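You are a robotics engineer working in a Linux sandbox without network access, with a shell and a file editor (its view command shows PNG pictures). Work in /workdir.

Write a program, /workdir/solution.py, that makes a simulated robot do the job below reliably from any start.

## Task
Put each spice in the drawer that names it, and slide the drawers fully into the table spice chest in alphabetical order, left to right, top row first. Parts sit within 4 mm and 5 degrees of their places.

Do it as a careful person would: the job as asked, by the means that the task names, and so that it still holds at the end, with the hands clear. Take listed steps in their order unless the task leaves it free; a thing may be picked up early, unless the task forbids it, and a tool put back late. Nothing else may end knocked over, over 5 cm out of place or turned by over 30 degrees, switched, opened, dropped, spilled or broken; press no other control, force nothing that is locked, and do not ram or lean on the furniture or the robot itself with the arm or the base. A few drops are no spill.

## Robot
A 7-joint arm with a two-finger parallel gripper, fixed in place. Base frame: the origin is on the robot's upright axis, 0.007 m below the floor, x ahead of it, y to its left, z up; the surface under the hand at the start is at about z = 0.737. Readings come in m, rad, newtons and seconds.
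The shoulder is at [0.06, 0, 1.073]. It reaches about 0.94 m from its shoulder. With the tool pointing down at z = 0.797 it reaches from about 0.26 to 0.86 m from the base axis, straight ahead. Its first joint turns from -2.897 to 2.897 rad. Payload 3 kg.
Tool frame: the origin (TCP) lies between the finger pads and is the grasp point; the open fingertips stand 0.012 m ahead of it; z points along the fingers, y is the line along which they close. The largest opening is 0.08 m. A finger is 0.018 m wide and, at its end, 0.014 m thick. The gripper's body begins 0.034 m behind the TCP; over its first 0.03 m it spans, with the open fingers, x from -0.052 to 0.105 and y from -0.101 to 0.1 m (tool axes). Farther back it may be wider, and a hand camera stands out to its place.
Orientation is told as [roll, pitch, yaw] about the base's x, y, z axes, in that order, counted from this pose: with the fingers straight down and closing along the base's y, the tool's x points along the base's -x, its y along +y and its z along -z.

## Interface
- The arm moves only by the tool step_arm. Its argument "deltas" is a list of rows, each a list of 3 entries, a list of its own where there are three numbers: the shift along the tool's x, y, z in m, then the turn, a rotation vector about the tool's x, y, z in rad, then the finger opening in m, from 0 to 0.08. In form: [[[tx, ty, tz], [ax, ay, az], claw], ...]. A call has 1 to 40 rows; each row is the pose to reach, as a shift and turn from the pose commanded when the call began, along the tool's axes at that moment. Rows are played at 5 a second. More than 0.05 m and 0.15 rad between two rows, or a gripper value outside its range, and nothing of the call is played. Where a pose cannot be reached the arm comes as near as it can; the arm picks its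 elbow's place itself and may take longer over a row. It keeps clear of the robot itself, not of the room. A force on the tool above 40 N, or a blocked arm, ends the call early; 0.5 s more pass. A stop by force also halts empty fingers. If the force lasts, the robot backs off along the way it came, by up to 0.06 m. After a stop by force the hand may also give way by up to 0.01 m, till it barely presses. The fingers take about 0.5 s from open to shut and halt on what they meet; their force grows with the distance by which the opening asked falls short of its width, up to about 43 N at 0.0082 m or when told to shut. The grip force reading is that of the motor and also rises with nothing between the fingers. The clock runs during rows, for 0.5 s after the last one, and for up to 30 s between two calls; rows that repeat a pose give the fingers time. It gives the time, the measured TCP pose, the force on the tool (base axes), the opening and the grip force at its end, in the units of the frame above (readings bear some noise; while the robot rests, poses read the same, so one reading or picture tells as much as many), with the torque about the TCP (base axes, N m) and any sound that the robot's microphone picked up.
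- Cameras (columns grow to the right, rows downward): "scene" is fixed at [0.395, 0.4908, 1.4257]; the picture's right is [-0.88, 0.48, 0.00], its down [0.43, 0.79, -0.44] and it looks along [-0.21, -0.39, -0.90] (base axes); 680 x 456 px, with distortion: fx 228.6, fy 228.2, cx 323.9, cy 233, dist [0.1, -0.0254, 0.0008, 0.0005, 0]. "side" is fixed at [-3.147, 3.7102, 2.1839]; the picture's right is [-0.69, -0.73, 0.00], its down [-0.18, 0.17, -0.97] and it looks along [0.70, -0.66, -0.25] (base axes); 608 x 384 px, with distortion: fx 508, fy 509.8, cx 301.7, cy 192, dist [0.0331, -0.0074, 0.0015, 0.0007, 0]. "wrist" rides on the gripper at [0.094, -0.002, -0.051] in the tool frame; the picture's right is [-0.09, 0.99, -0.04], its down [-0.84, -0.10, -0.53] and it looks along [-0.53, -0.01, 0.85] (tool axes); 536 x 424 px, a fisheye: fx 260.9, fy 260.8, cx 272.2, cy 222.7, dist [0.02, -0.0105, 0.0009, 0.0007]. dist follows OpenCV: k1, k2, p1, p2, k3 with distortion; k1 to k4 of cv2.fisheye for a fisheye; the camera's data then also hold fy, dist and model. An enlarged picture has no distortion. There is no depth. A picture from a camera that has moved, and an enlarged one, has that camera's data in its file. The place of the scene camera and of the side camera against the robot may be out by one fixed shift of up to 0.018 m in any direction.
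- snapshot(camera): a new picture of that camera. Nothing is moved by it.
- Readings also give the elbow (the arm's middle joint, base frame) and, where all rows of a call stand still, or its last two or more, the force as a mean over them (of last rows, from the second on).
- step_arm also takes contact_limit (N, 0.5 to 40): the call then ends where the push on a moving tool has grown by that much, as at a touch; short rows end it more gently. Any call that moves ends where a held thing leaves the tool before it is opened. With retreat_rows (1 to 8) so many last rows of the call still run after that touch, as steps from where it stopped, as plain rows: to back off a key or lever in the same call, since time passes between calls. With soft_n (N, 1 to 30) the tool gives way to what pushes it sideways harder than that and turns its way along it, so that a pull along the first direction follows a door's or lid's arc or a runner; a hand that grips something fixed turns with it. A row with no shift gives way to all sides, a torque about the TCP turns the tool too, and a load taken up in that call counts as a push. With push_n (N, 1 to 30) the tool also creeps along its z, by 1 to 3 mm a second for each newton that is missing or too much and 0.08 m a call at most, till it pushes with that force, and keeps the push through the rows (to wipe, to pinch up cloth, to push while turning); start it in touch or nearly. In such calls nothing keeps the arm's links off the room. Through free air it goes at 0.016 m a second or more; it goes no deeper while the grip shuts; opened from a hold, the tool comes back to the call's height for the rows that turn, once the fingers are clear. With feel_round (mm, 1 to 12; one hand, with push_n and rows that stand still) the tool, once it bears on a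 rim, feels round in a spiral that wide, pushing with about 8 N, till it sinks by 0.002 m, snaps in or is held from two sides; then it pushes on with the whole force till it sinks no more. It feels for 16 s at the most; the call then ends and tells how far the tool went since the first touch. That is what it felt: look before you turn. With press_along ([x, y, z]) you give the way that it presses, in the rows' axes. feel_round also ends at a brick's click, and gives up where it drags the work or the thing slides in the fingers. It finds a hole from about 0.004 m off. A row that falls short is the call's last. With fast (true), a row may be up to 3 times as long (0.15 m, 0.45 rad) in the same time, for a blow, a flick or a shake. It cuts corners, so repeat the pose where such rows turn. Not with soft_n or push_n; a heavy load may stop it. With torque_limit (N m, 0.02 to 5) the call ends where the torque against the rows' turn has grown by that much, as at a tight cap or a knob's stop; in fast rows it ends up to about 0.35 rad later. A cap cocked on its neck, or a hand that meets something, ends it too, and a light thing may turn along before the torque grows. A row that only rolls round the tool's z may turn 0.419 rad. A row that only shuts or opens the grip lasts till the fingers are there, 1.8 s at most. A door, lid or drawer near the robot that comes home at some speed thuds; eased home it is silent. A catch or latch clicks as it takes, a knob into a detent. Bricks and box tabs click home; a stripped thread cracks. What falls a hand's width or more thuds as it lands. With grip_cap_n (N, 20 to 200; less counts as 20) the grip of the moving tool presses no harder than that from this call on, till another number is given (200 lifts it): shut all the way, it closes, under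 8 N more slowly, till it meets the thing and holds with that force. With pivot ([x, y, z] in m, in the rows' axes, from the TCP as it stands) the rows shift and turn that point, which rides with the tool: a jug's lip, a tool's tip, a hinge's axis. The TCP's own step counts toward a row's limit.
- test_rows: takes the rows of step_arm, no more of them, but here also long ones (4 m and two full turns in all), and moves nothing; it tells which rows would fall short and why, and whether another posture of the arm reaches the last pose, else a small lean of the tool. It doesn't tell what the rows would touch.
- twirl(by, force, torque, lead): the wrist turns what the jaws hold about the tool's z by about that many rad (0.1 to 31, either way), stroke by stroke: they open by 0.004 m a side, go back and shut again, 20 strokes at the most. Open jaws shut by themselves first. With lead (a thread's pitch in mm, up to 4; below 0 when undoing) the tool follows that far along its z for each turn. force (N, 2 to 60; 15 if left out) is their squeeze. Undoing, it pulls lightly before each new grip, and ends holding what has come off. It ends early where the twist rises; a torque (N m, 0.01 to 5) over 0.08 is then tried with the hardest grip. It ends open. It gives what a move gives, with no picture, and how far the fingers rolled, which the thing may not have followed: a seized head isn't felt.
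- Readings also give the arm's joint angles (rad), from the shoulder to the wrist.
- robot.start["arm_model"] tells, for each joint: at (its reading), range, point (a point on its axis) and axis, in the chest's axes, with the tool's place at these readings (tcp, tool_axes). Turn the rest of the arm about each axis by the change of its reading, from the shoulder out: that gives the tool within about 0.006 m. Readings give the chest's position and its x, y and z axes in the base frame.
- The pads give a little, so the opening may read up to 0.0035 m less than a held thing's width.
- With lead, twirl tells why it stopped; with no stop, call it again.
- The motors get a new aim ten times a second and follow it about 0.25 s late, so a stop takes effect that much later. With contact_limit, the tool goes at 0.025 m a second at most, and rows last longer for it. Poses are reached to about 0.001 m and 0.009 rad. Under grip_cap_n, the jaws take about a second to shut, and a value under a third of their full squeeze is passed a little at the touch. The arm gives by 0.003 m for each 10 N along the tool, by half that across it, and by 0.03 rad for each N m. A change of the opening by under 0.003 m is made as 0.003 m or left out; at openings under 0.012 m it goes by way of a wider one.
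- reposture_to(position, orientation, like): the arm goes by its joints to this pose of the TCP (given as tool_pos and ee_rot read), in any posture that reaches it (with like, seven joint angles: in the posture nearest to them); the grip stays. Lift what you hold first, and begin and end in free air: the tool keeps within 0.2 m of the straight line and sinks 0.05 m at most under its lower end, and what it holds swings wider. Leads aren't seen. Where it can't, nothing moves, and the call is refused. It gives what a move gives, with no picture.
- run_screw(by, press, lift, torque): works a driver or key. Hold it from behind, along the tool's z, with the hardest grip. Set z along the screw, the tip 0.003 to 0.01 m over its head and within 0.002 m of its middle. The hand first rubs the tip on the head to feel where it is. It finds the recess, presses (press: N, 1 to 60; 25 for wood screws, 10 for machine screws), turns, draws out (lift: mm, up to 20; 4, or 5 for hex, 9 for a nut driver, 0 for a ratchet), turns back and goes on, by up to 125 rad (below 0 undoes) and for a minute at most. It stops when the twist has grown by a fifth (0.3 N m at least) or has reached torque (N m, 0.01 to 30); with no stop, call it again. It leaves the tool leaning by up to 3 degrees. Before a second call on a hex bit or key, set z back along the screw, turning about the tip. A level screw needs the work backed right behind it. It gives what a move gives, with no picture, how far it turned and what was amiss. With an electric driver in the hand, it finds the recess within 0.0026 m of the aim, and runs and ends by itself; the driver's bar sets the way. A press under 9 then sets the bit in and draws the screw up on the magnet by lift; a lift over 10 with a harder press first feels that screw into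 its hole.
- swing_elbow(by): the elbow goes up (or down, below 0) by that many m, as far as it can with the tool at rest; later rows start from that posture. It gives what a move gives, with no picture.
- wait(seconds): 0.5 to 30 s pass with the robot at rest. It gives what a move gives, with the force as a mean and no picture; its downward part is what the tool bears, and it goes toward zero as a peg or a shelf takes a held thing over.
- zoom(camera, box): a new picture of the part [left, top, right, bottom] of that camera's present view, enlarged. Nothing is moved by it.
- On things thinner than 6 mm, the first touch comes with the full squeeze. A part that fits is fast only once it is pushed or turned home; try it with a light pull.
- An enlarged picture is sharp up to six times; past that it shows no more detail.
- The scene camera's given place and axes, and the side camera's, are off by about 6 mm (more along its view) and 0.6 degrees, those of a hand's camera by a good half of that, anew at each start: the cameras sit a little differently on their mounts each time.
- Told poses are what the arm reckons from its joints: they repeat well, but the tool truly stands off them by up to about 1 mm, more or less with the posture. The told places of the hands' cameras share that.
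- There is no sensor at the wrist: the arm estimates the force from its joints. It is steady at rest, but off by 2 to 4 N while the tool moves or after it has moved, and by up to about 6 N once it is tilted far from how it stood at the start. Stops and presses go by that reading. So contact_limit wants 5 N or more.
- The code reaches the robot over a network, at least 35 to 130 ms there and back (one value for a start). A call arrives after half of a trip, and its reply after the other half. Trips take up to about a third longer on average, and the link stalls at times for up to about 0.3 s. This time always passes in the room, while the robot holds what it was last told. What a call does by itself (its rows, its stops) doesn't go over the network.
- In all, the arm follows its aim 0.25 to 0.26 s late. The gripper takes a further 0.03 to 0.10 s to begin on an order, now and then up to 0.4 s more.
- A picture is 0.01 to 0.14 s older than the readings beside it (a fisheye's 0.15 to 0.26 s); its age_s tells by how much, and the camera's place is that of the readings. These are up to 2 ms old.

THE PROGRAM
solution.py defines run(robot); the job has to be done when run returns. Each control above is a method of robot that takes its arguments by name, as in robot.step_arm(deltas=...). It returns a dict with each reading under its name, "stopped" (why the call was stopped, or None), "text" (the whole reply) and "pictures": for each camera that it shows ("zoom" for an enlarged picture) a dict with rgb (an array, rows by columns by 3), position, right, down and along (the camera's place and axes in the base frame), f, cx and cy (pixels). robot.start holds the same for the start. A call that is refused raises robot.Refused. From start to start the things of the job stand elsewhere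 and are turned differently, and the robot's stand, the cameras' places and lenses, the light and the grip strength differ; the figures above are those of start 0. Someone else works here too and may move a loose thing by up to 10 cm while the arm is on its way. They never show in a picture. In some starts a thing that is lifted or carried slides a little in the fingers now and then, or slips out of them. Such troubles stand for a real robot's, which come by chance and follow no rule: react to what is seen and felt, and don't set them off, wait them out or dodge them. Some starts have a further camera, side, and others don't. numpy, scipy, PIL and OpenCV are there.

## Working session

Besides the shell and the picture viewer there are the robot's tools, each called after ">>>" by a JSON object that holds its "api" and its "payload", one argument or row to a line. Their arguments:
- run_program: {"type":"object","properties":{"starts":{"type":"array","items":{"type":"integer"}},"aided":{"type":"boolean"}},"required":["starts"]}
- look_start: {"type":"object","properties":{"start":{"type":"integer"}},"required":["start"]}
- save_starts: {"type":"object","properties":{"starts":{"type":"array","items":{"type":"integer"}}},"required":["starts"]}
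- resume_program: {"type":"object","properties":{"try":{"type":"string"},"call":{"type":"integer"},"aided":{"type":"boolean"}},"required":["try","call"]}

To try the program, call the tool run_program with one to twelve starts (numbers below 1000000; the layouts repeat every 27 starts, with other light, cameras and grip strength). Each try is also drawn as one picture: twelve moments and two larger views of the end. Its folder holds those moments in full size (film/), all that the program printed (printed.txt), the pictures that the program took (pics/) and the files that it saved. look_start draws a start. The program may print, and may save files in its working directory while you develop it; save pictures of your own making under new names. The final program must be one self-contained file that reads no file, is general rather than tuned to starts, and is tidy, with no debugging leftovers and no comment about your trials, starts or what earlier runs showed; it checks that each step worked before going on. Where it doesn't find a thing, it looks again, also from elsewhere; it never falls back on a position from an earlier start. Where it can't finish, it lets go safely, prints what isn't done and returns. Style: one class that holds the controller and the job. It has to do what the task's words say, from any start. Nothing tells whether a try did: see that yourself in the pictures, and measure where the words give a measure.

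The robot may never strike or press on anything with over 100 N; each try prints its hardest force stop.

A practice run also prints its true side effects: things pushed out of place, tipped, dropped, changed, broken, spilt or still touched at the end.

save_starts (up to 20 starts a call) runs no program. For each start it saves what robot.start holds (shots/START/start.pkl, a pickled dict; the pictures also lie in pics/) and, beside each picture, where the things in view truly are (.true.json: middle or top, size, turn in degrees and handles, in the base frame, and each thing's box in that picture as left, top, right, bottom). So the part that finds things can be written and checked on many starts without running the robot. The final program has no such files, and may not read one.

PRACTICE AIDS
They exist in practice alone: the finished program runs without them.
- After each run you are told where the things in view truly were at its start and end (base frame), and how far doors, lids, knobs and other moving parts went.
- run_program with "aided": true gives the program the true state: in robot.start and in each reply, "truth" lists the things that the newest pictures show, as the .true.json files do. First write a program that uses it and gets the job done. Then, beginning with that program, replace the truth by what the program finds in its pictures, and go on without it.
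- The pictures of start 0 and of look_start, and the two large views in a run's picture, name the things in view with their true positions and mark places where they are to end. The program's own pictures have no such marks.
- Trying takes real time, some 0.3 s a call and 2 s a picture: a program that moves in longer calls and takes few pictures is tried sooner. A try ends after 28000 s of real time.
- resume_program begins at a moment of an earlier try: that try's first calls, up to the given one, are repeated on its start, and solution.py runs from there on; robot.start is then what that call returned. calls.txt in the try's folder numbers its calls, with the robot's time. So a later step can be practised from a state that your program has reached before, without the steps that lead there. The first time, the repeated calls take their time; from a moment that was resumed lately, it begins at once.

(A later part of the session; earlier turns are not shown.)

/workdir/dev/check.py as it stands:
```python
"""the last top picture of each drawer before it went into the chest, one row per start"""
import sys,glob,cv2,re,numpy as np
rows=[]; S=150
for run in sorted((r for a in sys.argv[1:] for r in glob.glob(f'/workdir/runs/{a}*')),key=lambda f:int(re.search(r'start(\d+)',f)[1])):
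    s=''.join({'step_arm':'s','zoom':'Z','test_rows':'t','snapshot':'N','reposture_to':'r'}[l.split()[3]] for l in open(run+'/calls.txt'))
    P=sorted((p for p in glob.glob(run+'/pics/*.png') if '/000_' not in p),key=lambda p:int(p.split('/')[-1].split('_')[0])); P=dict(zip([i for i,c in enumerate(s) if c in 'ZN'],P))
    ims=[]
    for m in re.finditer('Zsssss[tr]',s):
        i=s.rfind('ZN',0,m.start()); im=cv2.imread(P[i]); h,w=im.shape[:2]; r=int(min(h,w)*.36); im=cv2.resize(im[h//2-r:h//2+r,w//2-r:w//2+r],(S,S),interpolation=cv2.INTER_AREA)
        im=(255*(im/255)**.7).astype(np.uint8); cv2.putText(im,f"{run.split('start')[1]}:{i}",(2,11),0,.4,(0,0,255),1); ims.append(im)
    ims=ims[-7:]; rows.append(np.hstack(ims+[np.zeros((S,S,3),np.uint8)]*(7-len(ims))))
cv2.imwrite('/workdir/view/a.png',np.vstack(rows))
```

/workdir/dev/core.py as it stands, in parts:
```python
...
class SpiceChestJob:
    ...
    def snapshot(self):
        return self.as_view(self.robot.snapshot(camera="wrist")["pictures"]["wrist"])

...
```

>>> {"api": "run_program", "payload": {
  "starts": [97,98,99,100,101,102,103]
}}

```text
start 97: the program ran to its end; ended at 771 s after 498 calls; force stops 0; side effects: none; picture: runs/050_start97/film.png
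truly, at the start (base frame, m): chilli spice drawer middle [0.546, 0.534, 0.744], turned -152.0 degrees; dried chilli middle [0.733, 0.37, 0.744], turned -90.0 degrees; cinnamon spice drawer middle [0.517, 0.287, 0.744], turned 162.0 degrees; cinnamon bundle middle [0.792, -0.158, 0.746], turned 49.0 degrees; garlic spice drawer middle [0.619, 0.397, 0.744], turned 26.0 degrees; small garlic bulb middle [0.543, 0.206, 0.74], turned -94.0 degrees; ginger spice drawer middle [0.492, -0.16, 0.744], turned -78.0 degrees; ginger root middle [0.821, 0.351, 0.734], turned -43.0 degrees; nutmeg spice drawer middle [0.618, -0.099, 0.744], turned -34.0 degrees; large nutmeg middle [0.645, 0.553, 0.736], turned -158.0 degrees; turmeric spice drawer middle [0.46, 0.089, 0.744], turned -143.0 degrees; turmeric finger middle [0.711, -0.289, 0.734], turned 131.0 degrees; oak spice board middle [0.718, 0.389, 0.732], turned -91.0 degrees
truly, at the end (base frame, m): chilli spice drawer middle [0.762, 0.163, 0.82], turned -140.0 degrees; cinnamon spice drawer middle [0.718, 0.127, 0.82], turned -140.0 degrees; garlic spice drawer middle [0.674, 0.09, 0.82], turned -140.0 degrees; ginger spice drawer middle [0.762, 0.163, 0.777], turned -140.0 degrees; nutmeg spice drawer middle [0.719, 0.127, 0.777], turned -140.0 degrees; turmeric spice drawer middle [0.674, 0.09, 0.777], turned -140.0 degrees; table spice chest middle [0.725, 0.119, 0.788], turned -140.0 degrees

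start 98: the program ran to its end; ended at 842 s after 547 calls; force stops 0; side effects: none; picture: runs/050_start98/film.png
truly, at the start (base frame, m): chilli spice drawer middle [0.544, 0.126, 0.738], turned 134.0 degrees; dried chilli middle [0.757, 0.288, 0.738], turned 63.0 degrees; cinnamon spice drawer middle [0.458, -0.206, 0.738], turned -50.0 degrees; cinnamon bundle middle [0.851, -0.217, 0.74], turned -31.0 degrees; garlic spice drawer middle [0.497, 0.267, 0.738], turned -105.0 degrees; small garlic bulb middle [0.748, -0.161, 0.734], turned 156.0 degrees; ginger spice drawer middle [0.491, -0.387, 0.738], turned -110.0 degrees; ginger root middle [0.657, 0.212, 0.729], turned 126.0 degrees; nutmeg spice drawer middle [0.661, -0.208, 0.738], turned 30.0 degrees; large nutmeg middle [0.828, 0.195, 0.73], turned -132.0 degrees; turmeric spice drawer middle [0.492, 0.445, 0.738], turned 58.0 degrees; turmeric finger middle [0.516, -0.012, 0.728], turned -60.0 degrees
truly, at the end (base frame, m): chilli spice drawer middle [0.746, 0.105, 0.813], turned -104.0 degrees; cinnamon spice drawer middle [0.733, 0.051, 0.813], turned -104.0 degrees; garlic spice drawer middle [0.719, -0.003, 0.813], turned -104.0 degrees; ginger spice drawer middle [0.746, 0.104, 0.77], turned -104.0 degrees; nutmeg spice drawer middle [0.733, 0.051, 0.77], turned -104.0 degrees; turmeric spice drawer middle [0.719, -0.004, 0.77], turned -104.0 degrees; table spice chest middle [0.743, 0.048, 0.782], turned -104.0 degrees

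start 99: the program ran to its end; ended at 848 s after 558 calls; force stops 0; side effects: none; picture: runs/050_start99/film.png
truly, at the start (base frame, m): chilli spice drawer middle [0.613, -0.202, 0.755], turned -83.0 degrees; dried chilli middle [0.744, 0.468, 0.754], turned 123.0 degrees; cinnamon spice drawer middle [0.605, -0.111, 0.755], turned -77.0 degrees; cinnamon bundle middle [0.633, 0.071, 0.747], turned -35.0 degrees; garlic spice drawer middle [0.487, 0.364, 0.755], turned 85.0 degrees; small garlic bulb middle [0.842, 0.041, 0.748], turned -137.0 degrees; ginger spice drawer middle [0.485, 0.109, 0.755], turned -153.0 degrees; ginger root middle [0.542, 0.612, 0.745], turned -141.0 degrees; nutmeg spice drawer middle [0.536, 0.528, 0.755], turned 88.0 degrees; large nutmeg middle [0.649, 0.596, 0.747], turned 99.0 degrees; turmeric spice drawer middle [0.531, 0.28, 0.755], turned 148.0 degrees; turmeric finger middle [0.622, 0.161, 0.745], turned 141.0 degrees
truly, at the end (base frame, m): chilli spice drawer middle [0.707, 0.241, 0.833], turned -82.0 degrees; cinnamon spice drawer middle [0.716, 0.183, 0.833], turned -82.0 degrees; garlic spice drawer middle [0.724, 0.126, 0.833], turned -82.0 degrees; ginger spice drawer middle [0.707, 0.241, 0.788], turned -82.0 degrees; nutmeg spice drawer middle [0.716, 0.183, 0.788], turned -82.0 degrees; turmeric spice drawer middle [0.724, 0.126, 0.788], turned -82.0 degrees; table spice chest middle [0.727, 0.185, 0.8], turned -82.0 degrees

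start 100: the program ran to its end; ended at 896 s after 571 calls; force stops 0; side effects: none; picture: runs/050_start100/film.png
truly, at the start (base frame, m): chilli spice drawer middle [0.602, -0.116, 0.739], turned -112.0 degrees; dried chilli middle [0.712, 0.317, 0.738], turned 142.0 degrees; cinnamon spice drawer middle [0.564, -0.256, 0.739], turned 27.0 degrees; cinnamon bundle middle [0.821, -0.134, 0.731], turned -163.0 degrees; garlic spice drawer middle [0.565, 0.378, 0.739], turned 88.0 degrees; small garlic bulb middle [0.58, -0.015, 0.734], turned -169.0 degrees; ginger spice drawer middle [0.592, 0.135, 0.739], turned 101.0 degrees; ginger root middle [0.823, 0.181, 0.729], turned -49.0 degrees; nutmeg spice drawer middle [0.66, -0.44, 0.739], turned -87.0 degrees; large nutmeg middle [0.645, 0.026, 0.731], turned 42.0 degrees; turmeric spice drawer middle [0.462, 0.2, 0.739], turned -91.0 degrees; turmeric finger middle [0.744, -0.354, 0.729], turned -80.0 degrees
truly, at the end (base frame, m): chilli spice drawer middle [0.713, 0.084, 0.815], turned -72.0 degrees; cinnamon spice drawer middle [0.73, 0.032, 0.815], turned -72.0 degrees; garlic spice drawer middle [0.748, -0.023, 0.815], turned -72.0 degrees; ginger spice drawer middle [0.712, 0.086, 0.771], turned -72.0 degrees; nutmeg spice drawer middle [0.73, 0.031, 0.771], turned -72.0 degrees; turmeric spice drawer middle [0.748, -0.024, 0.771], turned -72.0 degrees; table spice chest middle [0.74, 0.034, 0.783], turned -72.0 degrees
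Setback (fill, turmeric): the fingers did not get down
Setback (push home, turmeric): the arm does not get there

start 101: the program ran to its end; ended at 903 s after 579 calls; force stops 0; side effects: none; picture: runs/050_start101/film.png
truly, at the start (base frame, m): chilli spice drawer middle [0.59, -0.331, 0.747], turned -104.0 degrees; dried chilli middle [0.774, 0.325, 0.748], turned -167.0 degrees; cinnamon spice drawer middle [0.595, -0.221, 0.747], turned 84.0 degrees; cinnamon bundle middle [0.798, -0.19, 0.745], turned 69.0 degrees; garlic spice drawer middle [0.46, 0.494, 0.747], turned 127.0 degrees; small garlic bulb middle [0.712, -0.35, 0.743], turned -34.0 degrees; ginger spice drawer middle [0.507, 0.3, 0.747], turned 20.0 degrees; ginger root middle [0.845, 0.387, 0.738], turned 45.0 degrees; nutmeg spice drawer middle [0.617, 0.139, 0.747], turned 178.0 degrees; large nutmeg middle [0.823, 0.205, 0.74], turned 105.0 degrees; turmeric spice drawer middle [0.512, -0.02, 0.747], turned 159.0 degrees; turmeric finger middle [0.573, -0.413, 0.738], turned 122.0 degrees
truly, at the end (base frame, m): chilli spice drawer middle [0.721, 0.095, 0.822], turned -89.0 degrees; cinnamon spice drawer middle [0.722, 0.039, 0.822], turned -89.0 degrees; garlic spice drawer middle [0.722, -0.017, 0.822], turned -89.0 degrees; ginger spice drawer middle [0.721, 0.095, 0.779], turned -89.0 degrees; nutmeg spice drawer middle [0.722, 0.039, 0.779], turned -89.0 degrees; turmeric spice drawer middle [0.722, -0.015, 0.779], turned -89.0 degrees; table spice chest middle [0.732, 0.04, 0.791], turned -89.0 degrees

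start 102: the program ran to its end; ended at 877 s after 528 calls; force stops 0; side effects: none; picture: runs/050_start102/film.png
truly, at the start (base frame, m): chilli spice drawer middle [0.405, 0.274, 0.747], turned 66.0 degrees; dried chilli middle [0.769, 0.317, 0.748], turned -137.0 degrees; cinnamon spice drawer middle [0.49, 0.089, 0.747], turned 99.0 degrees; cinnamon bundle middle [0.613, -0.28, 0.74], turned 95.0 degrees; garlic spice drawer middle [0.495, -0.167, 0.747], turned -23.0 degrees; small garlic bulb middle [0.498, -0.317, 0.743], turned 146.0 degrees; ginger spice drawer middle [0.678, -0.388, 0.747], turned -87.0 degrees; ginger root middle [0.826, 0.422, 0.738], turned 104.0 degrees; nutmeg spice drawer middle [0.513, 0.544, 0.747], turned 1.0 degrees; large nutmeg middle [0.644, 0.508, 0.74], turned -56.0 degrees; turmeric spice drawer middle [0.614, 0.211, 0.747], turned 106.0 degrees; turmeric finger middle [0.804, -0.215, 0.738], turned -7.0 degrees; beech spice board middle [0.716, -0.177, 0.736], turned 96.0 degrees
truly, at the end (base frame, m): chilli spice drawer middle [0.728, 0.119, 0.821], turned -137.0 degrees; cinnamon spice drawer middle [0.688, 0.083, 0.821], turned -137.0 degrees; garlic spice drawer middle [0.647, 0.045, 0.821], turned -137.0 degrees; ginger spice drawer middle [0.728, 0.12, 0.779], turned -137.0 degrees; nutmeg spice drawer middle [0.688, 0.083, 0.779], turned -137.0 degrees; turmeric spice drawer middle [0.647, 0.045, 0.779], turned -137.0 degrees; table spice chest middle [0.695, 0.075, 0.79], turned -137.0 degrees

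start 103: the program ran to its end; ended at 799 s after 500 calls; force stops 0; side effects: none; picture: runs/050_start103/film.png
truly, at the start (base frame, m): chilli spice drawer middle [0.437, 0.321, 0.755], turned -173.0 degrees; dried chilli middle [0.765, 0.272, 0.755], turned -73.0 degrees; cinnamon spice drawer middle [0.599, 0.357, 0.755], turned 1.0 degrees; cinnamon bundle middle [0.815, -0.177, 0.747], turned 42.0 degrees; garlic spice drawer middle [0.594, -0.436, 0.755], turned 105.0 degrees; small garlic bulb middle [0.708, -0.327, 0.751], turned -75.0 degrees; ginger spice drawer middle [0.537, 0.031, 0.755], turned -132.0 degrees; ginger root middle [0.5, 0.13, 0.746], turned 73.0 degrees; nutmeg spice drawer middle [0.521, -0.177, 0.755], turned 81.0 degrees; large nutmeg middle [0.563, 0.474, 0.747], turned -1.0 degrees; turmeric spice drawer middle [0.525, 0.184, 0.755], turned 66.0 degrees; turmeric finger middle [0.627, -0.082, 0.745], turned 110.0 degrees
truly, at the end (base frame, m): chilli spice drawer middle [0.681, 0.06, 0.833], turned -43.0 degrees; cinnamon spice drawer middle [0.724, 0.02, 0.833], turned -43.0 degrees; garlic spice drawer middle [0.765, -0.019, 0.833], turned -43.0 degrees; ginger spice drawer middle [0.681, 0.059, 0.789], turned -43.0 degrees; nutmeg spice drawer middle [0.723, 0.02, 0.789], turned -43.0 degrees; turmeric spice drawer middle [0.766, -0.019, 0.789], turned -43.0 degrees; table spice chest middle [0.73, 0.028, 0.8], turned -43.0 degrees
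```

```bash
cd /workdir; cmp solution.py cache/final_050.py && echo same; python dev/check.py 050; python - <<'E'
for r in ('050_start100',):
    L=[l.split() for l in open(f'runs/{r}/calls.txt')]
    s=''.join({'step_arm':'s','zoom':'Z','test_rows':'t','snapshot':'N','reposture_to':'r'}[l[3]] for l in L)
    for i in range(150,350,50): print(i+1,s[i:i+50])
E
```

```text
same
151 ssststZsssstsZtsZNtstZsssstsstZsssstsZtsZNtstZssss
201 tstZsssstsZtsZNtstZssstsZNtstZsssstsstZsssstsZtssZ
251 tsZtsZNtstZsssststZssssstssZtsZststsssrrrrtssZtsZt
301 sZNtstZsssststZssssstssZtsZststsssrrrrtssZtsZtsZNt
```

View /workdir/view/a.png

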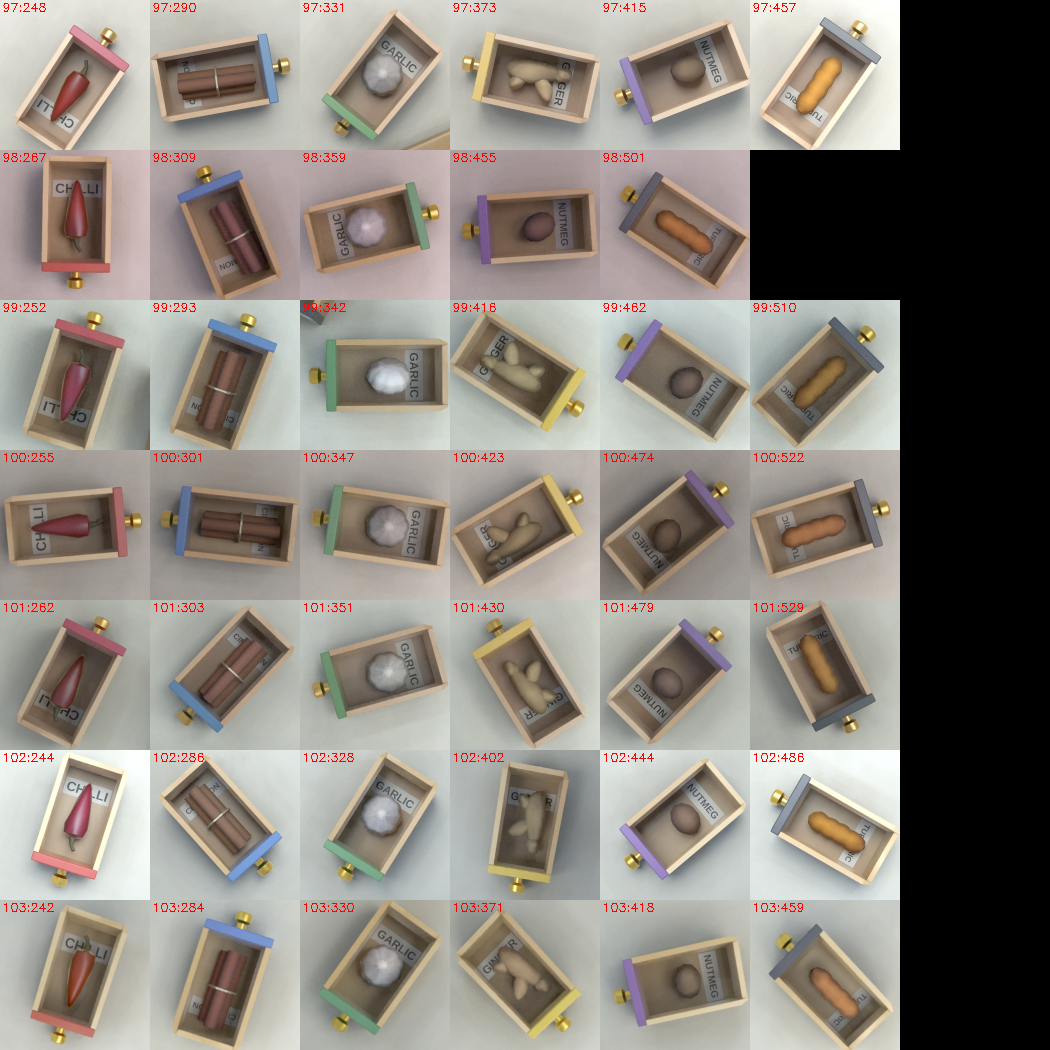

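```bash
cd /workdir && python - <<'E'
import glob,cv2,numpy as np
def seq(r):
    L=[l.split() for l in open(f'runs/{r}/calls.txt')]
    s=''.join({'step_arm':'s','zoom':'Z','test_rows':'t','snapshot':'N','reposture_to':'r'}[l[3]] for l in L)
    P=sorted((p for p in glob.glob(f'runs/{r}/pics/*.png') if '/000_' not in p),key=lambda p:int(p.split('/')[-1].split('_')[0]))
    return L,s,dict(zip([i+1 for i,c in enumerate(s) if c in 'ZN'],P))
ims=[]
for r,a,b in (('050_start98',398,432),('050_start100',216,232)):
    L,s,P=seq(r); print(r,a,s[a-1:b],[(l[0],round(float(l[1])-float(k[1]),1)) for k,l in zip(L[a-2:b],L[a-1:b]) if l[3]=='step_arm'])
    for n,p in P.items():
        if a<=n<=b and s[n-1]=='Z':
            im=cv2.resize(cv2.imread(p),(250,250),interpolation=cv2.INTER_AREA); im=(255*(im/255)**.7).astype(np.uint8); cv2.putText(im,f'{r[9:]}:{n}',(2,14),0,.5,(0,0,255),1); ims.append(im)
ims+=[np.zeros_like(ims[0])]*(-len(ims)%4)
cv2.imwrite('view/a.png',np.vstack([np.hstack(ims[i:i+4]) for i in range(0,len(ims),4)]))
E
cat > solution.py <<'E'
def run(robot):
    print(robot.start['text'][:900])
    robot.snapshot(camera='wrist')
E
```

```text
050_start98 398 rrtsZtsZNtstZsssststZssssssrrrrtsss [('401', 2.5), ('404', 3.5), ('408', 5.7), ('411', 1.2), ('412', 3.6), ('413', 1.3), ('414', 1.8), ('416', 8.3), ('419', 1.9), ('420', 2.0), ('421', 3.1), ('422', 1.4), ('423', 1.8), ('424', 1.7), ('430', 5.2), ('431', 1.2), ('432', 1.1)]
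050_start100 216 tstZssstsZNtstZss [('217', 3.2), ('220', 2.0), ('221', 3.1), ('222', 1.4), ('224', 3.2), ('228', 5.8), ('231', 1.8), ('232', 3.6)]
```

View /workdir/view/a.png

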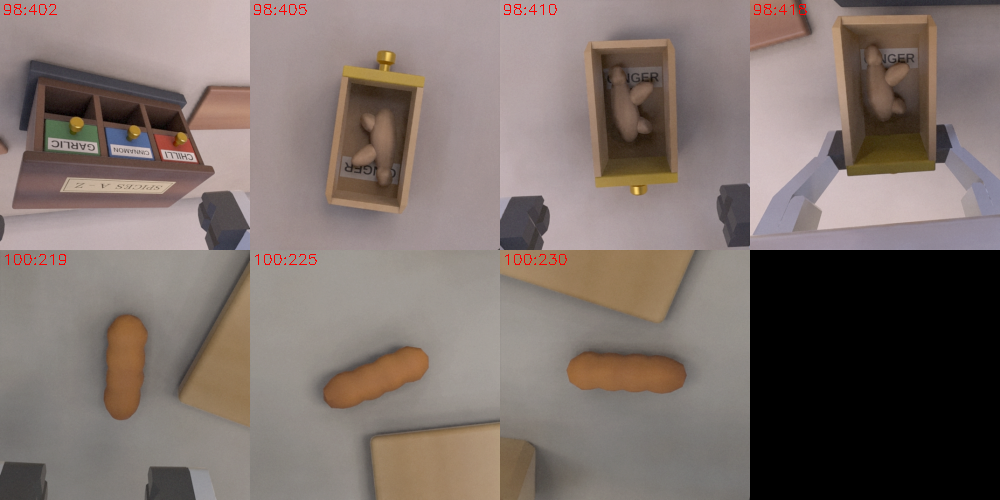

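>>> {"api": "resume_program", "payload": {
  "try": "050_start100",
  "call": 223
}}

```text
start 100: the program ran to its end; ended at 327 s after 1 calls; force stops 0; side effects: none; picture: runs/051_start100/film.png
truly, at the start (base frame, m): chilli spice drawer middle [0.602, -0.116, 0.739], turned -112.0 degrees; dried chilli middle [0.712, 0.317, 0.738], turned 142.0 degrees; cinnamon spice drawer middle [0.564, -0.256, 0.739], turned 27.0 degrees; cinnamon bundle middle [0.821, -0.134, 0.731], turned -163.0 degrees; garlic spice drawer middle [0.565, 0.378, 0.739], turned 88.0 degrees; small garlic bulb middle [0.58, -0.015, 0.734], turned -169.0 degrees; ginger spice drawer middle [0.592, 0.135, 0.739], turned 101.0 degrees; ginger root middle [0.823, 0.181, 0.729], turned -49.0 degrees; nutmeg spice drawer middle [0.66, -0.44, 0.739], turned -87.0 degrees; large nutmeg middle [0.645, 0.026, 0.731], turned 42.0 degrees; turmeric spice drawer middle [0.462, 0.2, 0.739], turned -91.0 degrees; turmeric finger middle [0.744, -0.354, 0.729], turned -80.0 degrees
truly, at the end (base frame, m): chilli spice drawer middle [0.602, -0.116, 0.739], turned -112.0 degrees; dried chilli middle [0.614, -0.121, 0.732], turned -114.0 degrees; cinnamon spice drawer middle [0.564, -0.256, 0.739], turned 27.0 degrees; cinnamon bundle middle [0.56, -0.246, 0.735], turned -154.0 degrees; garlic spice drawer middle [0.565, 0.378, 0.739], turned 88.0 degrees; small garlic bulb middle [0.557, 0.377, 0.738], turned -141.0 degrees; ginger spice drawer middle [0.592, 0.135, 0.739], turned 101.0 degrees; ginger root middle [0.58, 0.131, 0.733], turned 100.0 degrees; nutmeg spice drawer middle [0.66, -0.44, 0.739], turned -87.0 degrees; large nutmeg middle [0.67,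 -0.438, 0.735], turned -58.0 degrees; turmeric spice drawer middle [0.462, 0.2, 0.739], turned -91.0 degrees; turmeric finger middle [0.744, -0.354, 0.729], turned -80.0 degrees; beech spice board middle [0.721, -0.216, 0.726], turned -97.0 degrees; table spice chest middle [0.74, 0.034, 0.783], turned -72.0 degrees
every row is in reach
```

```bash
cd /workdir && cp cache/final_050.py solution.py; ls runs | tail -1
```

```text
051_start100
```

```bash
cd /workdir && cat > solution.py <<'E'
def run(robot):
    print(robot.start['text'][:900])
    r=robot.snapshot(camera='wrist')
    print([t for t in r['truth'] if 'board' in t['name']])
E
```

```text
(no output)
```

>>> {"api": "resume_program", "payload": {
  "try": "050_start100",
  "call": 221,
  "aided": true
}}

```text
start 100: the program ran to its end; ended at 325 s after 1 calls; force stops 0; side effects: the hand isn't clear of sc turmeric; picture: runs/052_start100/film.png
truly, at the start (base frame, m): chilli spice drawer middle [0.602, -0.116, 0.739], turned -112.0 degrees; dried chilli middle [0.712, 0.317, 0.738], turned 142.0 degrees; cinnamon spice drawer middle [0.564, -0.256, 0.739], turned 27.0 degrees; cinnamon bundle middle [0.821, -0.134, 0.731], turned -163.0 degrees; garlic spice drawer middle [0.565, 0.378, 0.739], turned 88.0 degrees; small garlic bulb middle [0.58, -0.015, 0.734], turned -169.0 degrees; ginger spice drawer middle [0.592, 0.135, 0.739], turned 101.0 degrees; ginger root middle [0.823, 0.181, 0.729], turned -49.0 degrees; nutmeg spice drawer middle [0.66, -0.44, 0.739], turned -87.0 degrees; large nutmeg middle [0.645, 0.026, 0.731], turned 42.0 degrees; turmeric spice drawer middle [0.462, 0.2, 0.739], turned -91.0 degrees; turmeric finger middle [0.744, -0.354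, 0.729], turned -80.0 degrees
truly, at the end (base frame, m): chilli spice drawer middle [0.602, -0.116, 0.739], turned -112.0 degrees; dried chilli middle [0.614, -0.121, 0.732], turned -114.0 degrees; cinnamon spice drawer middle [0.564, -0.256, 0.739], turned 27.0 degrees; cinnamon bundle middle [0.56, -0.246, 0.735], turned -154.0 degrees; garlic spice drawer middle [0.565, 0.378, 0.739], turned 88.0 degrees; small garlic bulb middle [0.557, 0.377, 0.738], turned -141.0 degrees; ginger spice drawer middle [0.592, 0.135, 0.739], turned 101.0 degrees; ginger root middle [0.58, 0.131, 0.733], turned 100.0 degrees; nutmeg spice drawer middle [0.66, -0.44, 0.739], turned -87.0 degrees; large nutmeg middle [0.67, -0.438, 0.735], turned -58.0 degrees; turmeric spice drawer middle [0.462, 0.2, 0.739], turned -91.0 degrees; turmeric finger middle [0.744, -0.354, 0.729], turned -80.0 degrees; beech spice board middle [0.721, -0.216, 0.726], turned -97.0 degrees; table spice chest middle [0.74, 0.034, 0.783], turned -72.0 degrees
time: 325.3
tool_pos: [0.7405, -0.354, 0.7463]
ee_rot: [-0.127, 0.077, 0.159]
contact_force: [0.6, 0.4, 2.4]
torque: [-0.09, -0.03, 0.13]
opening: 0.0267
gripper_force: 0.0
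joint angles: [-0.218, 1.211, -0.384, 1.058, 0.265, 0.92, -0.688]
elbow: [0.368, -0.1001, 1.113]
joints allow a turn about the tool's z of: [2.967, -3.316]
chest position: [-0.0, -0.0001, 1.073]
chest axes: [[1.0, 0.0, 0.0], [0.0, 1.0, 0.0], [0.0, 0.0, 1.0]]
stopped in row 13: the force on the tool changed by as much as was asked; the commanded pose now lies on the row's line, as far along as the tool got
[{'name': 'beech spice board', 'centre': [0.721, -0.216, 0.726], 'size': [0.216, 0.089, 0.01], 'yaw': -97.0, 'tilt': 0, 'foot_top_z': [0.721, 0.731]}]
```

```bash
cd /workdir && cp cache/final_050.py solution.py; cp runs/052_start100/pics/*_wrist.png view/a.png; cat src/d_table.py | sed -n 1,77p; grep -n "def check_neighbours" -A32 src/f_find.py; grep -n "BOARD" src/b_models.py
```

```text
    def flatten(self, view, plane, half, pitch):
        """A view as it falls on a frame's xy plane (x along the columns), and where that is valid."""
        xs, ys = (np.arange(-round(h / pitch), round(h / pitch) + 1) * pitch for h in np.broadcast_to(half, 2))
        points = np.stack([*np.meshgrid(xs, ys), np.zeros((len(ys), len(xs)))], axis=-1)
        seen = place(np.linalg.inv(self.camera(view)) @ plane, points)
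        spots = self.pixels(view, seen).astype(np.float32)
        shrink = pitch * view.focal[0] / np.linalg.norm(seen[len(ys) // 2, len(xs) // 2])
        rgb = view.rgb.astype(np.float32)
        if shrink > 1.3:
            rgb = cv2.GaussianBlur(rgb, (0, 0), 0.35 * shrink)
        image = cv2.remap(rgb, spots, None, cv2.INTER_LINEAR, borderMode=cv2.BORDER_REPLICATE)
        valid = cv2.remap(view.free, spots, None, cv2.INTER_NEAREST) > 0
        return image, valid & (unit(seen)[..., 2] > 0.5)

    # The table.

    def find_table(self, views):
        """Fit the table's outline. Its frame has x away from the robot."""
        pitch, half = 0.008, 1.2
        middle = np.array([self.shoulder[0] + 0.5, 0.0, self.table])
        field = 0.0
        for view in views:
            image, valid = self.flatten(view, frame(middle), half, pitch)
            field += edge_field(image, 0.02) * ndimage.binary_erosion(valid, iterations=3)
        field /= np.maximum(abs(field), 1.0) ** 0.5
        size = len(field)
        depth, width = np.round(TABLE_HALF / pitch).astype(int)
        best = -np.inf
        for yaw in np.radians(np.arange(-80, 80, 1.0)):
            crosswise = (field * np.exp(-2j * yaw)).real.astype(np.float32)
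            turn = cv2.getRotationMatrix2D((size // 2, size // 2), np.degrees(yaw), 1)
            crosswise = cv2.GaussianBlur(cv2.warpAffine(crosswise, turn, (size, size)), (0, 0), 1.5)
            long_side = cv2.blur(crosswise, (1, 2 * width + 1))
            short_side = -cv2.blur(crosswise, (2 * depth + 1, 1))
            score = sum(np.roll(long_side, side * depth, 1) + np.roll(short_side, side * width, 0) for side in (-1, 1))
            offsets = (np.arange(size) - size // 2) * pitch
            robot = place(about(2, -yaw), self.shoulder - middle)
            score[:, abs(offsets - TABLE_HALF[0] - robot[0] - 0.2) > 0.15] = -np.inf
            score[abs(offsets - robot[1]) > TABLE_HALF[1]] = -np.inf
            row, column = np.unravel_index(score.argmax(), score.shape)
            if score[row, column] > best:
                best = score[row, column]
                self.table_pose = frame(middle) @ about(2, yaw) @ frame((offsets[column], offsets[row], 0))
        return best

    def outline_table(self):
        """Find the table from the first pictures, then again with views from over its middle to both ends."""
        views = [self.lens, self.as_view(self.robot.start["pictures"]["scene"], on_hand=False)]
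        self.find_table(views)
        for yaw in (-1.2, 1.2):
            if self.travel(self.overview(yaw)):
                views.append(self.snapshot())
        self.find_table(views)
        return views

    def overview(self, yaw):
        """A pose of the tool high over the table, clear of everything."""
        return self.table_pose @ frame((-0.18, 0, 0.32)) @ about(2, yaw) @ FINGERS_DOWN

    def survey(self, shift=0.0):
        """Pictures of the whole table from above."""
        spots = [(-0.2, y) for y in np.linspace(0.42, -0.42, 4)] + [(0.1, y) for y in np.linspace(-0.42, 0.42, 5)]
        views = []
        for x, y in spots:
            target = place(self.table_pose, (x + shift, y * (1 - 4 * abs(shift)), 0))
            if self.go_above(target, 0.31):
                views.append(self.snapshot())
        return views

    def go_above(self, target, height):
        """Bring the camera as nearly over a target as the arm and the room allow."""
        inward = -heading(self.bearing(target))
        to_middle = unit((self.table_pose[:3, 3] - target) * (1, 1, 0))
        eye = target + height * UP + inward * max(self.radius(target) - 0.82, 0)
        shifts = (0, 0.05 * inward, 0.06 * to_middle, 0.13 * to_middle)
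        return any(self.go_look(target, eye + shift) for shift in shifts)

157:    def check_neighbours(self):
158-        """Find anew the loose drawers below the camera that no longer stand where they did."""
159-        view = self.snapshot()
160-        for drawer in self.loose_drawers():
161-            offset = self.middle(drawer) - view.told[:3, 3]
162-            edges = self.edges_near(view, drawer, 2.5 * MM)
163-            if np.hypot(*offset[:2]) < 0.22 and edges and edges.share > 0.7 and edges.support.mean() < 0.42:
164-                self.find(DRAWER, drawer.name)
165-                return False
166-        return True
167-
168-    def loose_drawers(self):
169-        return [drawer for drawer in self.of_shape(DRAWER)
170-                if drawer.name not in self.protrusion and drawer is not self.held]
171-
172-    def find(self, shape, name):
173-        """A fresh close look at a drawer or spice. If it is gone, look round its place, then over the whole table."""
174-        thing = self.known(shape, name)
175-        searches = [(self.search_table, 0.03), (self.search_table, -0.03)]
176-        if thing:
177-            nearby = [self.search_near, self.search_perched] if shape is DRAWER else [self.search_near]
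178-            searches = [(search, self.middle(thing)) for search in nearby] + searches
179-        while True:
180-            if thing := self.known(shape, name):
181-                view = self.look_down(self.middle(thing), 0.075 if shape is DRAWER else 0.055)
182-                if not view:
183-                    raise RuntimeError("the camera can't get over the place")
184-                if self.confirm(thing, view):
185-                    return thing, view
186-                self.forget(thing)
187-            if not searches:
188-                raise RuntimeError(f"the {name} {'drawer ' * (shape is DRAWER)}is nowhere to be seen")
189-            search, where = searches.pop(0)
71:BOARD = angular_shape("board", rectangle(2, 10, (-43, 43), (-109, 109)) + rectangle(2, 0, (-43, 43), (-109, 109)),
```

View /workdir/view/a.png

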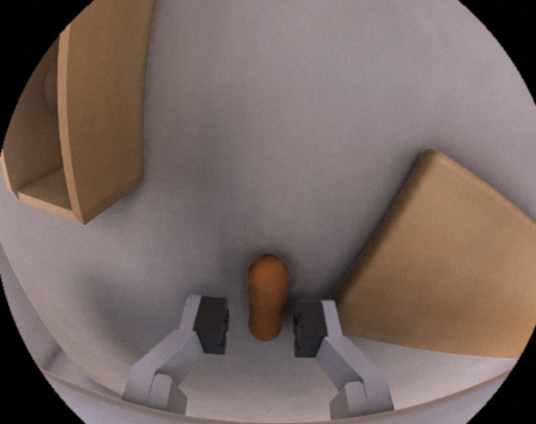

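```bash
cd /workdir && cmp solution.py cache/final_050.py && echo same
```

```text
same
```

>>> {"api": "run_program", "payload": {
  "starts": [104,105,106,107,108,109,110]
}}

```text
start 104: the program ran to its end; ended at 921 s after 569 calls; force stops 0; side effects: none; picture: runs/053_start104/film.png
truly, at the start (base frame, m): chilli spice drawer middle [0.57, 0.263, 0.75], turned 78.0 degrees; dried chilli middle [0.708, 0.208, 0.749], turned 140.0 degrees; cinnamon spice drawer middle [0.569, -0.304, 0.75], turned -122.0 degrees; cinnamon bundle middle [0.609, -0.085, 0.742], turned -173.0 degrees; garlic spice drawer middle [0.487, 0.126, 0.75], turned 147.0 degrees; small garlic bulb middle [0.474, -0.206, 0.746], turned -21.0 degrees; ginger spice drawer middle [0.653, -0.519, 0.75], turned -52.0 degrees; ginger root middle [0.863, 0.011, 0.74], turned 17.0 degrees; nutmeg spice drawer middle [0.612, 0.431, 0.75], turned -113.0 degrees; large nutmeg middle [0.555, -0.031, 0.742], turned 136.0 degrees; turmeric spice drawer middle [0.591, -0.196, 0.75], turned 96.0 degrees; turmeric finger middle [0.555, -0.115, 0.74], turned 52.0 degrees
truly, at the end (base frame, m): chilli spice drawer middle [0.699, 0.031, 0.828], turned -90.0 degrees; cinnamon spice drawer middle [0.7, -0.026, 0.828], turned -90.0 degrees; garlic spice drawer middle [0.7, -0.085, 0.828], turned -90.0 degrees; ginger spice drawer middle [0.699, 0.031, 0.784], turned -90.0 degrees; nutmeg spice drawer middle [0.7, -0.027, 0.784], turned -90.0 degrees; turmeric spice drawer middle [0.7, -0.085, 0.784], turned -90.0 degrees; table spice chest middle [0.71, -0.027, 0.796], turned -90.0 degrees

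start 105: the program ran to its end; ended at 844 s after 574 calls; force stops 0; side effects: none; picture: runs/053_start105/film.png
truly, at the start (base frame, m): chilli spice drawer middle [0.54, -0.258, 0.745], turned 110.0 degrees; dried chilli middle [0.727, 0.327, 0.745], turned -134.0 degrees; cinnamon spice drawer middle [0.484, 0.227, 0.745], turned -117.0 degrees; cinnamon bundle middle [0.457, -0.218, 0.737], turned -36.0 degrees; garlic spice drawer middle [0.53, -0.159, 0.745], turned -93.0 degrees; small garlic bulb middle [0.779, -0.197, 0.74], turned -137.0 degrees; ginger spice drawer middle [0.356, 0.455, 0.745], turned 27.0 degrees; ginger root middle [0.796, 0.351, 0.735], turned 121.0 degrees; nutmeg spice drawer middle [0.611, 0.311, 0.745], turned -7.0 degrees; large nutmeg middle [0.542, 0.11, 0.737], turned -59.0 degrees; turmeric spice drawer middle [0.538, -0.004, 0.745], turned 167.0 degrees; turmeric finger middle [0.562, -0.388, 0.735], turned 73.0 degrees; table spice chest middle [0.697, 0.073, 0.788], turned -145.0 degrees
truly, at the end (base frame, m): chilli spice drawer middle [0.736, 0.113, 0.819], turned -145.0 degrees; cinnamon spice drawer middle [0.692, 0.081, 0.819], turned -145.0 degrees; garlic spice drawer middle [0.645, 0.048, 0.819], turned -144.0 degrees; ginger spice drawer middle [0.737, 0.114, 0.777], turned -144.0 degrees; nutmeg spice drawer middle [0.692, 0.081, 0.777], turned -144.0 degrees; turmeric spice drawer middle [0.646, 0.049, 0.777], turned -144.0 degrees; table spice chest middle [0.697, 0.073, 0.788], turned -144.0 degrees
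Setback (fill, turmeric): it is not where it was
Setback (fill, turmeric): it slipped out of the fingers

start 106: the program ran to its end; ended at 873 s after 564 calls; force stops 0; side effects: none; picture: runs/053_start106/film.png
truly, at the start (base frame, m): chilli spice drawer middle [0.546, -0.188, 0.741], turned 151.0 degrees; dried chilli middle [0.74, 0.277, 0.741], turned -61.0 degrees; cinnamon spice drawer middle [0.538, 0.117, 0.741], turned 162.0 degrees; cinnamon bundle middle [0.76, -0.092, 0.733], turned -74.0 degrees; garlic spice drawer middle [0.608, 0.221, 0.741], turned 42.0 degrees; small garlic bulb middle [0.641, -0.321, 0.739], turned 37.0 degrees; ginger spice drawer middle [0.486, -0.01, 0.741], turned 79.0 degrees; ginger root middle [0.751, 0.463, 0.731], turned 159.0 degrees; nutmeg spice drawer middle [0.511, 0.455, 0.741], turned 125.0 degrees; large nutmeg middle [0.757, 0.223, 0.744], turned 126.0 degrees; turmeric spice drawer middle [0.441, -0.28, 0.741], turned -176.0 degrees; turmeric finger middle [0.792, -0.21, 0.731], turned 41.0 degrees
truly, at the end (base frame, m): chilli spice drawer middle [0.666, 0.104, 0.816], turned -63.0 degrees; cinnamon spice drawer middle [0.691, 0.054, 0.816], turned -63.0 degrees; garlic spice drawer middle [0.716, 0.004, 0.816], turned -63.0 degrees; ginger spice drawer middle [0.666, 0.104, 0.773], turned -63.0 degrees; nutmeg spice drawer middle [0.691, 0.054, 0.773], turned -63.0 degrees; turmeric spice drawer middle [0.716, 0.004, 0.773], turned -63.0 degrees; table spice chest middle [0.7, 0.059, 0.785], turned -63.0 degrees

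start 107: the program ran to its end; ended at 841 s after 540 calls; force stops 0; side effects: none; picture: runs/053_start107/film.png
truly, at the start (base frame, m): chilli spice drawer middle [0.543, -0.334, 0.752], turned 86.0 degrees; dried chilli middle [0.83, 0.256, 0.752], turned -12.0 degrees; cinnamon spice drawer middle [0.513, 0.418, 0.752], turned -13.0 degrees; cinnamon bundle middle [0.67, -0.325, 0.744], turned 118.0 degrees; garlic spice drawer middle [0.569, -0.204, 0.752], turned 174.0 degrees; small garlic bulb middle [0.503, 0.024, 0.748], turned 66.0 degrees; ginger spice drawer middle [0.57, -0.028, 0.752], turned 154.0 degrees; ginger root middle [0.705, 0.402, 0.742], turned 42.0 degrees; nutmeg spice drawer middle [0.552, 0.289, 0.752], turned -63.0 degrees; large nutmeg middle [0.754, 0.201, 0.754], turned 169.0 degrees; turmeric spice drawer middle [0.519, 0.167, 0.752], turned -109.0 degrees; turmeric finger middle [0.635, -0.08, 0.742], turned 158.0 degrees
truly, at the end (base frame, m): chilli spice drawer middle [0.67, 0.038, 0.826], turned -34.0 degrees; cinnamon spice drawer middle [0.717, 0.006, 0.826], turned -34.0 degrees; garlic spice drawer middle [0.763, -0.025, 0.826], turned -34.0 degrees; ginger spice drawer middle [0.671, 0.037, 0.784], turned -34.0 degrees; nutmeg spice drawer middle [0.716, 0.006, 0.784], turned -34.0 degrees; turmeric spice drawer middle [0.762, -0.025, 0.784], turned -34.0 degrees; table spice chest middle [0.722, 0.015, 0.795], turned -34.0 degrees

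start 108: the program ran to its end; ended at 752 s after 501 calls; force stops 0; side effects: none; picture: runs/053_start108/film.png
truly, at the start (base frame, m): chilli spice drawer middle [0.344, 0.567, 0.754], turned 82.0 degrees; dried chilli middle [0.454, 0.614, 0.754], turned 141.0 degrees; cinnamon spice drawer middle [0.86, 0.078, 0.754], turned 148.0 degrees; cinnamon bundle middle [0.605, 0.319, 0.746], turned -80.0 degrees; garlic spice drawer middle [0.495, 0.357, 0.754], turned 170.0 degrees; small garlic bulb middle [0.774, 0.02, 0.75], turned -132.0 degrees; ginger spice drawer middle [0.279, 0.393, 0.754], turned -90.0 degrees; ginger root middle [0.564, 0.411, 0.744], turned -27.0 degrees; nutmeg spice drawer middle [0.646, 0.119, 0.754], turned -107.0 degrees; large nutmeg middle [0.6, 0.59, 0.746], turned -153.0 degrees; turmeric spice drawer middle [0.518, 0.199, 0.754], turned -105.0 degrees; turmeric finger middle [0.829, 0.182, 0.744], turned -138.0 degrees; oak spice board middle [0.452, 0.643, 0.742], turned -54.0 degrees; table spice chest middle [0.665, 0.445, 0.798], turned -47.0 degrees
truly, at the end (base frame, m): chilli spice drawer middle [0.619, 0.479, 0.829], turned -47.0 degrees; cinnamon spice drawer middle [0.657, 0.438, 0.829], turned -47.0 degrees; garlic spice drawer middle [0.695, 0.397, 0.829], turned -47.0 degrees; ginger spice drawer middle [0.619, 0.48, 0.786], turned -47.0 degrees; nutmeg spice drawer middle [0.657, 0.438, 0.786], turned -47.0 degrees; turmeric spice drawer middle [0.695, 0.397, 0.786], turned -47.0 degrees; table spice chest middle [0.665, 0.445, 0.798], turned -47.0 degrees

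start 109: the program ran to its end; ended at 961 s after 540 calls; force stops 0; side effects: none; picture: runs/053_start109/film.png
truly, at the start (base frame, m): chilli spice drawer middle [0.544, -0.129, 0.751], turned 54.0 degrees; dried chilli middle [0.751, 0.56, 0.751], turned -7.0 degrees; cinnamon spice drawer middle [0.476, 0.702, 0.751], turned 136.0 degrees; cinnamon bundle middle [0.798, 0.193, 0.754], turned 70.0 degrees; garlic spice drawer middle [0.524, 0.263, 0.751], turned 144.0 degrees; small garlic bulb middle [0.687, -0.074, 0.747], turned -45.0 degrees; ginger spice drawer middle [0.398, 0.493, 0.751], turned 59.0 degrees; ginger root middle [0.64, 0.604, 0.752], turned 61.0 degrees; nutmeg spice drawer middle [0.547, 0.504, 0.751], turned 27.0 degrees; large nutmeg middle [0.566, 0.383, 0.744], turned 48.0 degrees; turmeric spice drawer middle [0.5, 0.034, 0.751], turned -180.0 degrees; turmeric finger middle [0.641, 0.084, 0.742], turned 159.0 degrees; table spice chest middle [0.72, 0.334, 0.794], turned -135.0 degrees
truly, at the end (base frame, m): chilli spice drawer middle [0.751, 0.38, 0.825], turned -135.0 degrees; cinnamon spice drawer middle [0.713, 0.342, 0.825], turned -135.0 degrees; garlic spice drawer middle [0.674, 0.303, 0.825], turned -135.0 degrees; ginger spice drawer middle [0.752, 0.38, 0.783], turned -135.0 degrees; nutmeg spice drawer middle [0.713, 0.341, 0.783], turned -135.0 degrees; turmeric spice drawer middle [0.674, 0.303, 0.783], turned -135.0 degrees; table spice chest middle [0.72, 0.334, 0.794], turned -135.0 degrees

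start 110: the program ran to its end; ended at 877 s after 540 calls; force stops 0; side effects: none; picture: runs/053_start110/film.png
truly, at the start (base frame, m): chilli spice drawer middle [0.791, 0.395, 0.75], turned -160.0 degrees; dried chilli middle [0.8, 0.202, 0.751], turned -158.0 degrees; cinnamon spice drawer middle [0.439, -0.316, 0.75], turned -164.0 degrees; cinnamon bundle middle [0.711, -0.339, 0.753], turned -171.0 degrees; garlic spice drawer middle [0.535, 0.252, 0.75], turned -168.0 degrees; small garlic bulb middle [0.804, -0.218, 0.746], turned -178.0 degrees; ginger spice drawer middle [0.539, -0.176, 0.75], turned -94.0 degrees; ginger root middle [0.517, 0.084, 0.741], turned 97.0 degrees; nutmeg spice drawer middle [0.533, 0.0, 0.75], turned 142.0 degrees; large nutmeg middle [0.603, 0.399, 0.743], turned -141.0 degrees; turmeric spice drawer middle [0.543, -0.491, 0.75], turned 162.0 degrees; turmeric finger middle [0.569, -0.117, 0.74], turned -131.0 degrees
truly, at the end (base frame, m): chilli spice drawer middle [0.676, -0.041, 0.827], turned -44.0 degrees; cinnamon spice drawer middle [0.718, -0.081, 0.827], turned -44.0 degrees; garlic spice drawer middle [0.759, -0.12, 0.827], turned -44.0 degrees; ginger spice drawer middle [0.676, -0.041, 0.784], turned -44.0 degrees; nutmeg spice drawer middle [0.717, -0.08, 0.784], turned -44.0 degrees; turmeric spice drawer middle [0.759, -0.12, 0.784], turned -44.0 degrees; table spice chest middle [0.725, -0.073, 0.795], turned -44.0 degrees
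```

```bash
cd /workdir && sed -i "s/'Zsssss\[tr\]'/'Zs{5,6}[tr]'/" dev/check.py && python dev/check.py 053; python - <<'E'
import numpy as np
# end truth as reported: chest (x,y,yaw), then the six drawers in alphabetical order
E={97:((.725,.119,-140),(.762,.163),(.718,.127),(.674,.09),(.762,.163),(.719,.127),(.674,.09)),
98:((.743,.048,-104),(.746,.105),(.733,.051),(.719,-.003),(.746,.104),(.733,.051),(.719,-.004)),
99:((.727,.185,-82),(.707,.241),(.716,.183),(.724,.126),(.707,.241),(.716,.183),(.724,.126)),
100:((.74,.034,-72),(.713,.084),(.73,.032),(.748,-.023),(.712,.086),(.73,.031),(.748,-.024)),
101:((.732,.04,-89),(.721,.095),(.722,.039),(.722,-.017),(.721,.095),(.722,.039),(.722,-.015)),
102:((.695,.075,-137),(.728,.119),(.688,.083),(.647,.045),(.728,.12),(.688,.083),(.647,.045)),
103:((.73,.028,-43),(.681,.06),(.724,.02),(.765,-.019),(.681,.059),(.723,.02),(.766,-.019)),
104:((.71,-.027,-90),(.699,.031),(.7,-.026),(.7,-.085),(.699,.031),(.7,-.027),(.7,-.085)),
105:((.697,.073,-144),(.736,.113),(.692,.081),(.645,.048),(.737,.114),(.692,.081),(.646,.049)),
106:((.7,.059,-63),(.666,.104),(.691,.054),(.716,.004),(.666,.104),(.691,.054),(.716,.004)),
107:((.722,.015,-34),(.67,.038),(.717,.006),(.763,-.025),(.671,.037),(.716,.006),(.762,-.025)),
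108:((.665,.445,-47),(.619,.479),(.657,.438),(.695,.397),(.619,.48),(.657,.438),(.695,.397)),
109:((.72,.334,-135),(.751,.38),(.713,.342),(.674,.303),(.752,.38),(.713,.341),(.674,.303)),
110:((.725,-.073,-44),(.676,-.041),(.718,-.081),(.759,-.12),(.676,-.041),(.717,-.08),(.759,-.12))}
for s,(c,*D) in E.items():
    z=((np.array(D)-c[:2])@(1,1j))*np.exp(-1j*np.radians(c[2]))*1000
    print(s,'across',z.real.round(0),'in front of chest middle',(-z.imag).round(1))
E
cmp solution.py cache/final_050.py && echo same; grep -c "^class " solution.py; grep -n "open(\|truth\|pickle\|self.log" solution.py; grep -n "print(" solution.py; python -m pyflakes solution.py 2>&1 | head -3
```

```text
97 across [-57.   0.  58. -57.  -1.  58.] in front of chest middle [ 9.9 10.6 10.6  9.9 10.  10.6]
98 across [-56.  -0.  55. -55.  -0.  56.] in front of chest middle [10.9 10.4 10.9 10.6 10.4 10.7]
99 across [-58.   0.  58. -58.   0.  58.] in front of chest middle [12.  11.2 11.2 12.  11.2 11.2]
100 across [-56.  -1.  57. -58.  -0.  58.] in front of chest middle [10.2 10.1 10.  10.6 10.4 10.3]
101 across [-55.   1.  57. -55.   1.  55.] in front of chest middle [10. 10. 11. 10. 10. 11.]
102 across [-54.  -0.  56. -55.  -0.  56.] in front of chest middle [ 9.7 10.6 10.8 10.4 10.6 10.8]
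103 across [-58.   1.  58. -57.   0.  58.] in front of chest middle [10.   9.9 10.5 10.7 10.6  9.8]
104 across [-58.  -1.  58. -58.  -0.  58.] in front of chest middle [11. 10. 10. 11. 10. 10.]
105 across [-55.  -1.  57. -56.  -1.  55.] in front of chest middle [ 9.4  9.4 10.3  9.7  9.4 10.6]
106 across [-56.   0.  56. -56.   0.  56.] in front of chest middle [ 9.9 10.3 10.7  9.9 10.3 10.7]
107 across [-56.   1.  56. -55.   0.  56.] in front of chest middle [10.  10.3 10.2 10.3 10.8 10.8]
108 across [-56.  -0.  56. -57.  -0.  56.] in front of chest middle [10.5 10.6 10.8  9.8 10.6 10.8]
109 across [-54.  -1.  54. -55.  -0.  54.] in front of chest middle [10.6 10.6 10.6  9.9  9.9 10.6]
110 across [-57.   1.  57. -57.  -1.  57.] in front of chest middle [11.  10.6 10.2 11.  10.6 10.2]
same
1
1615:            print(f"Setback ({', '.join([action.__name__.replace('_', ' '), *names])}): {setback}")
1818:            print(f"Not done: {action.__name__.replace('_', ' ')} the {name} drawer")
python3.13: No module named pyflakes
```

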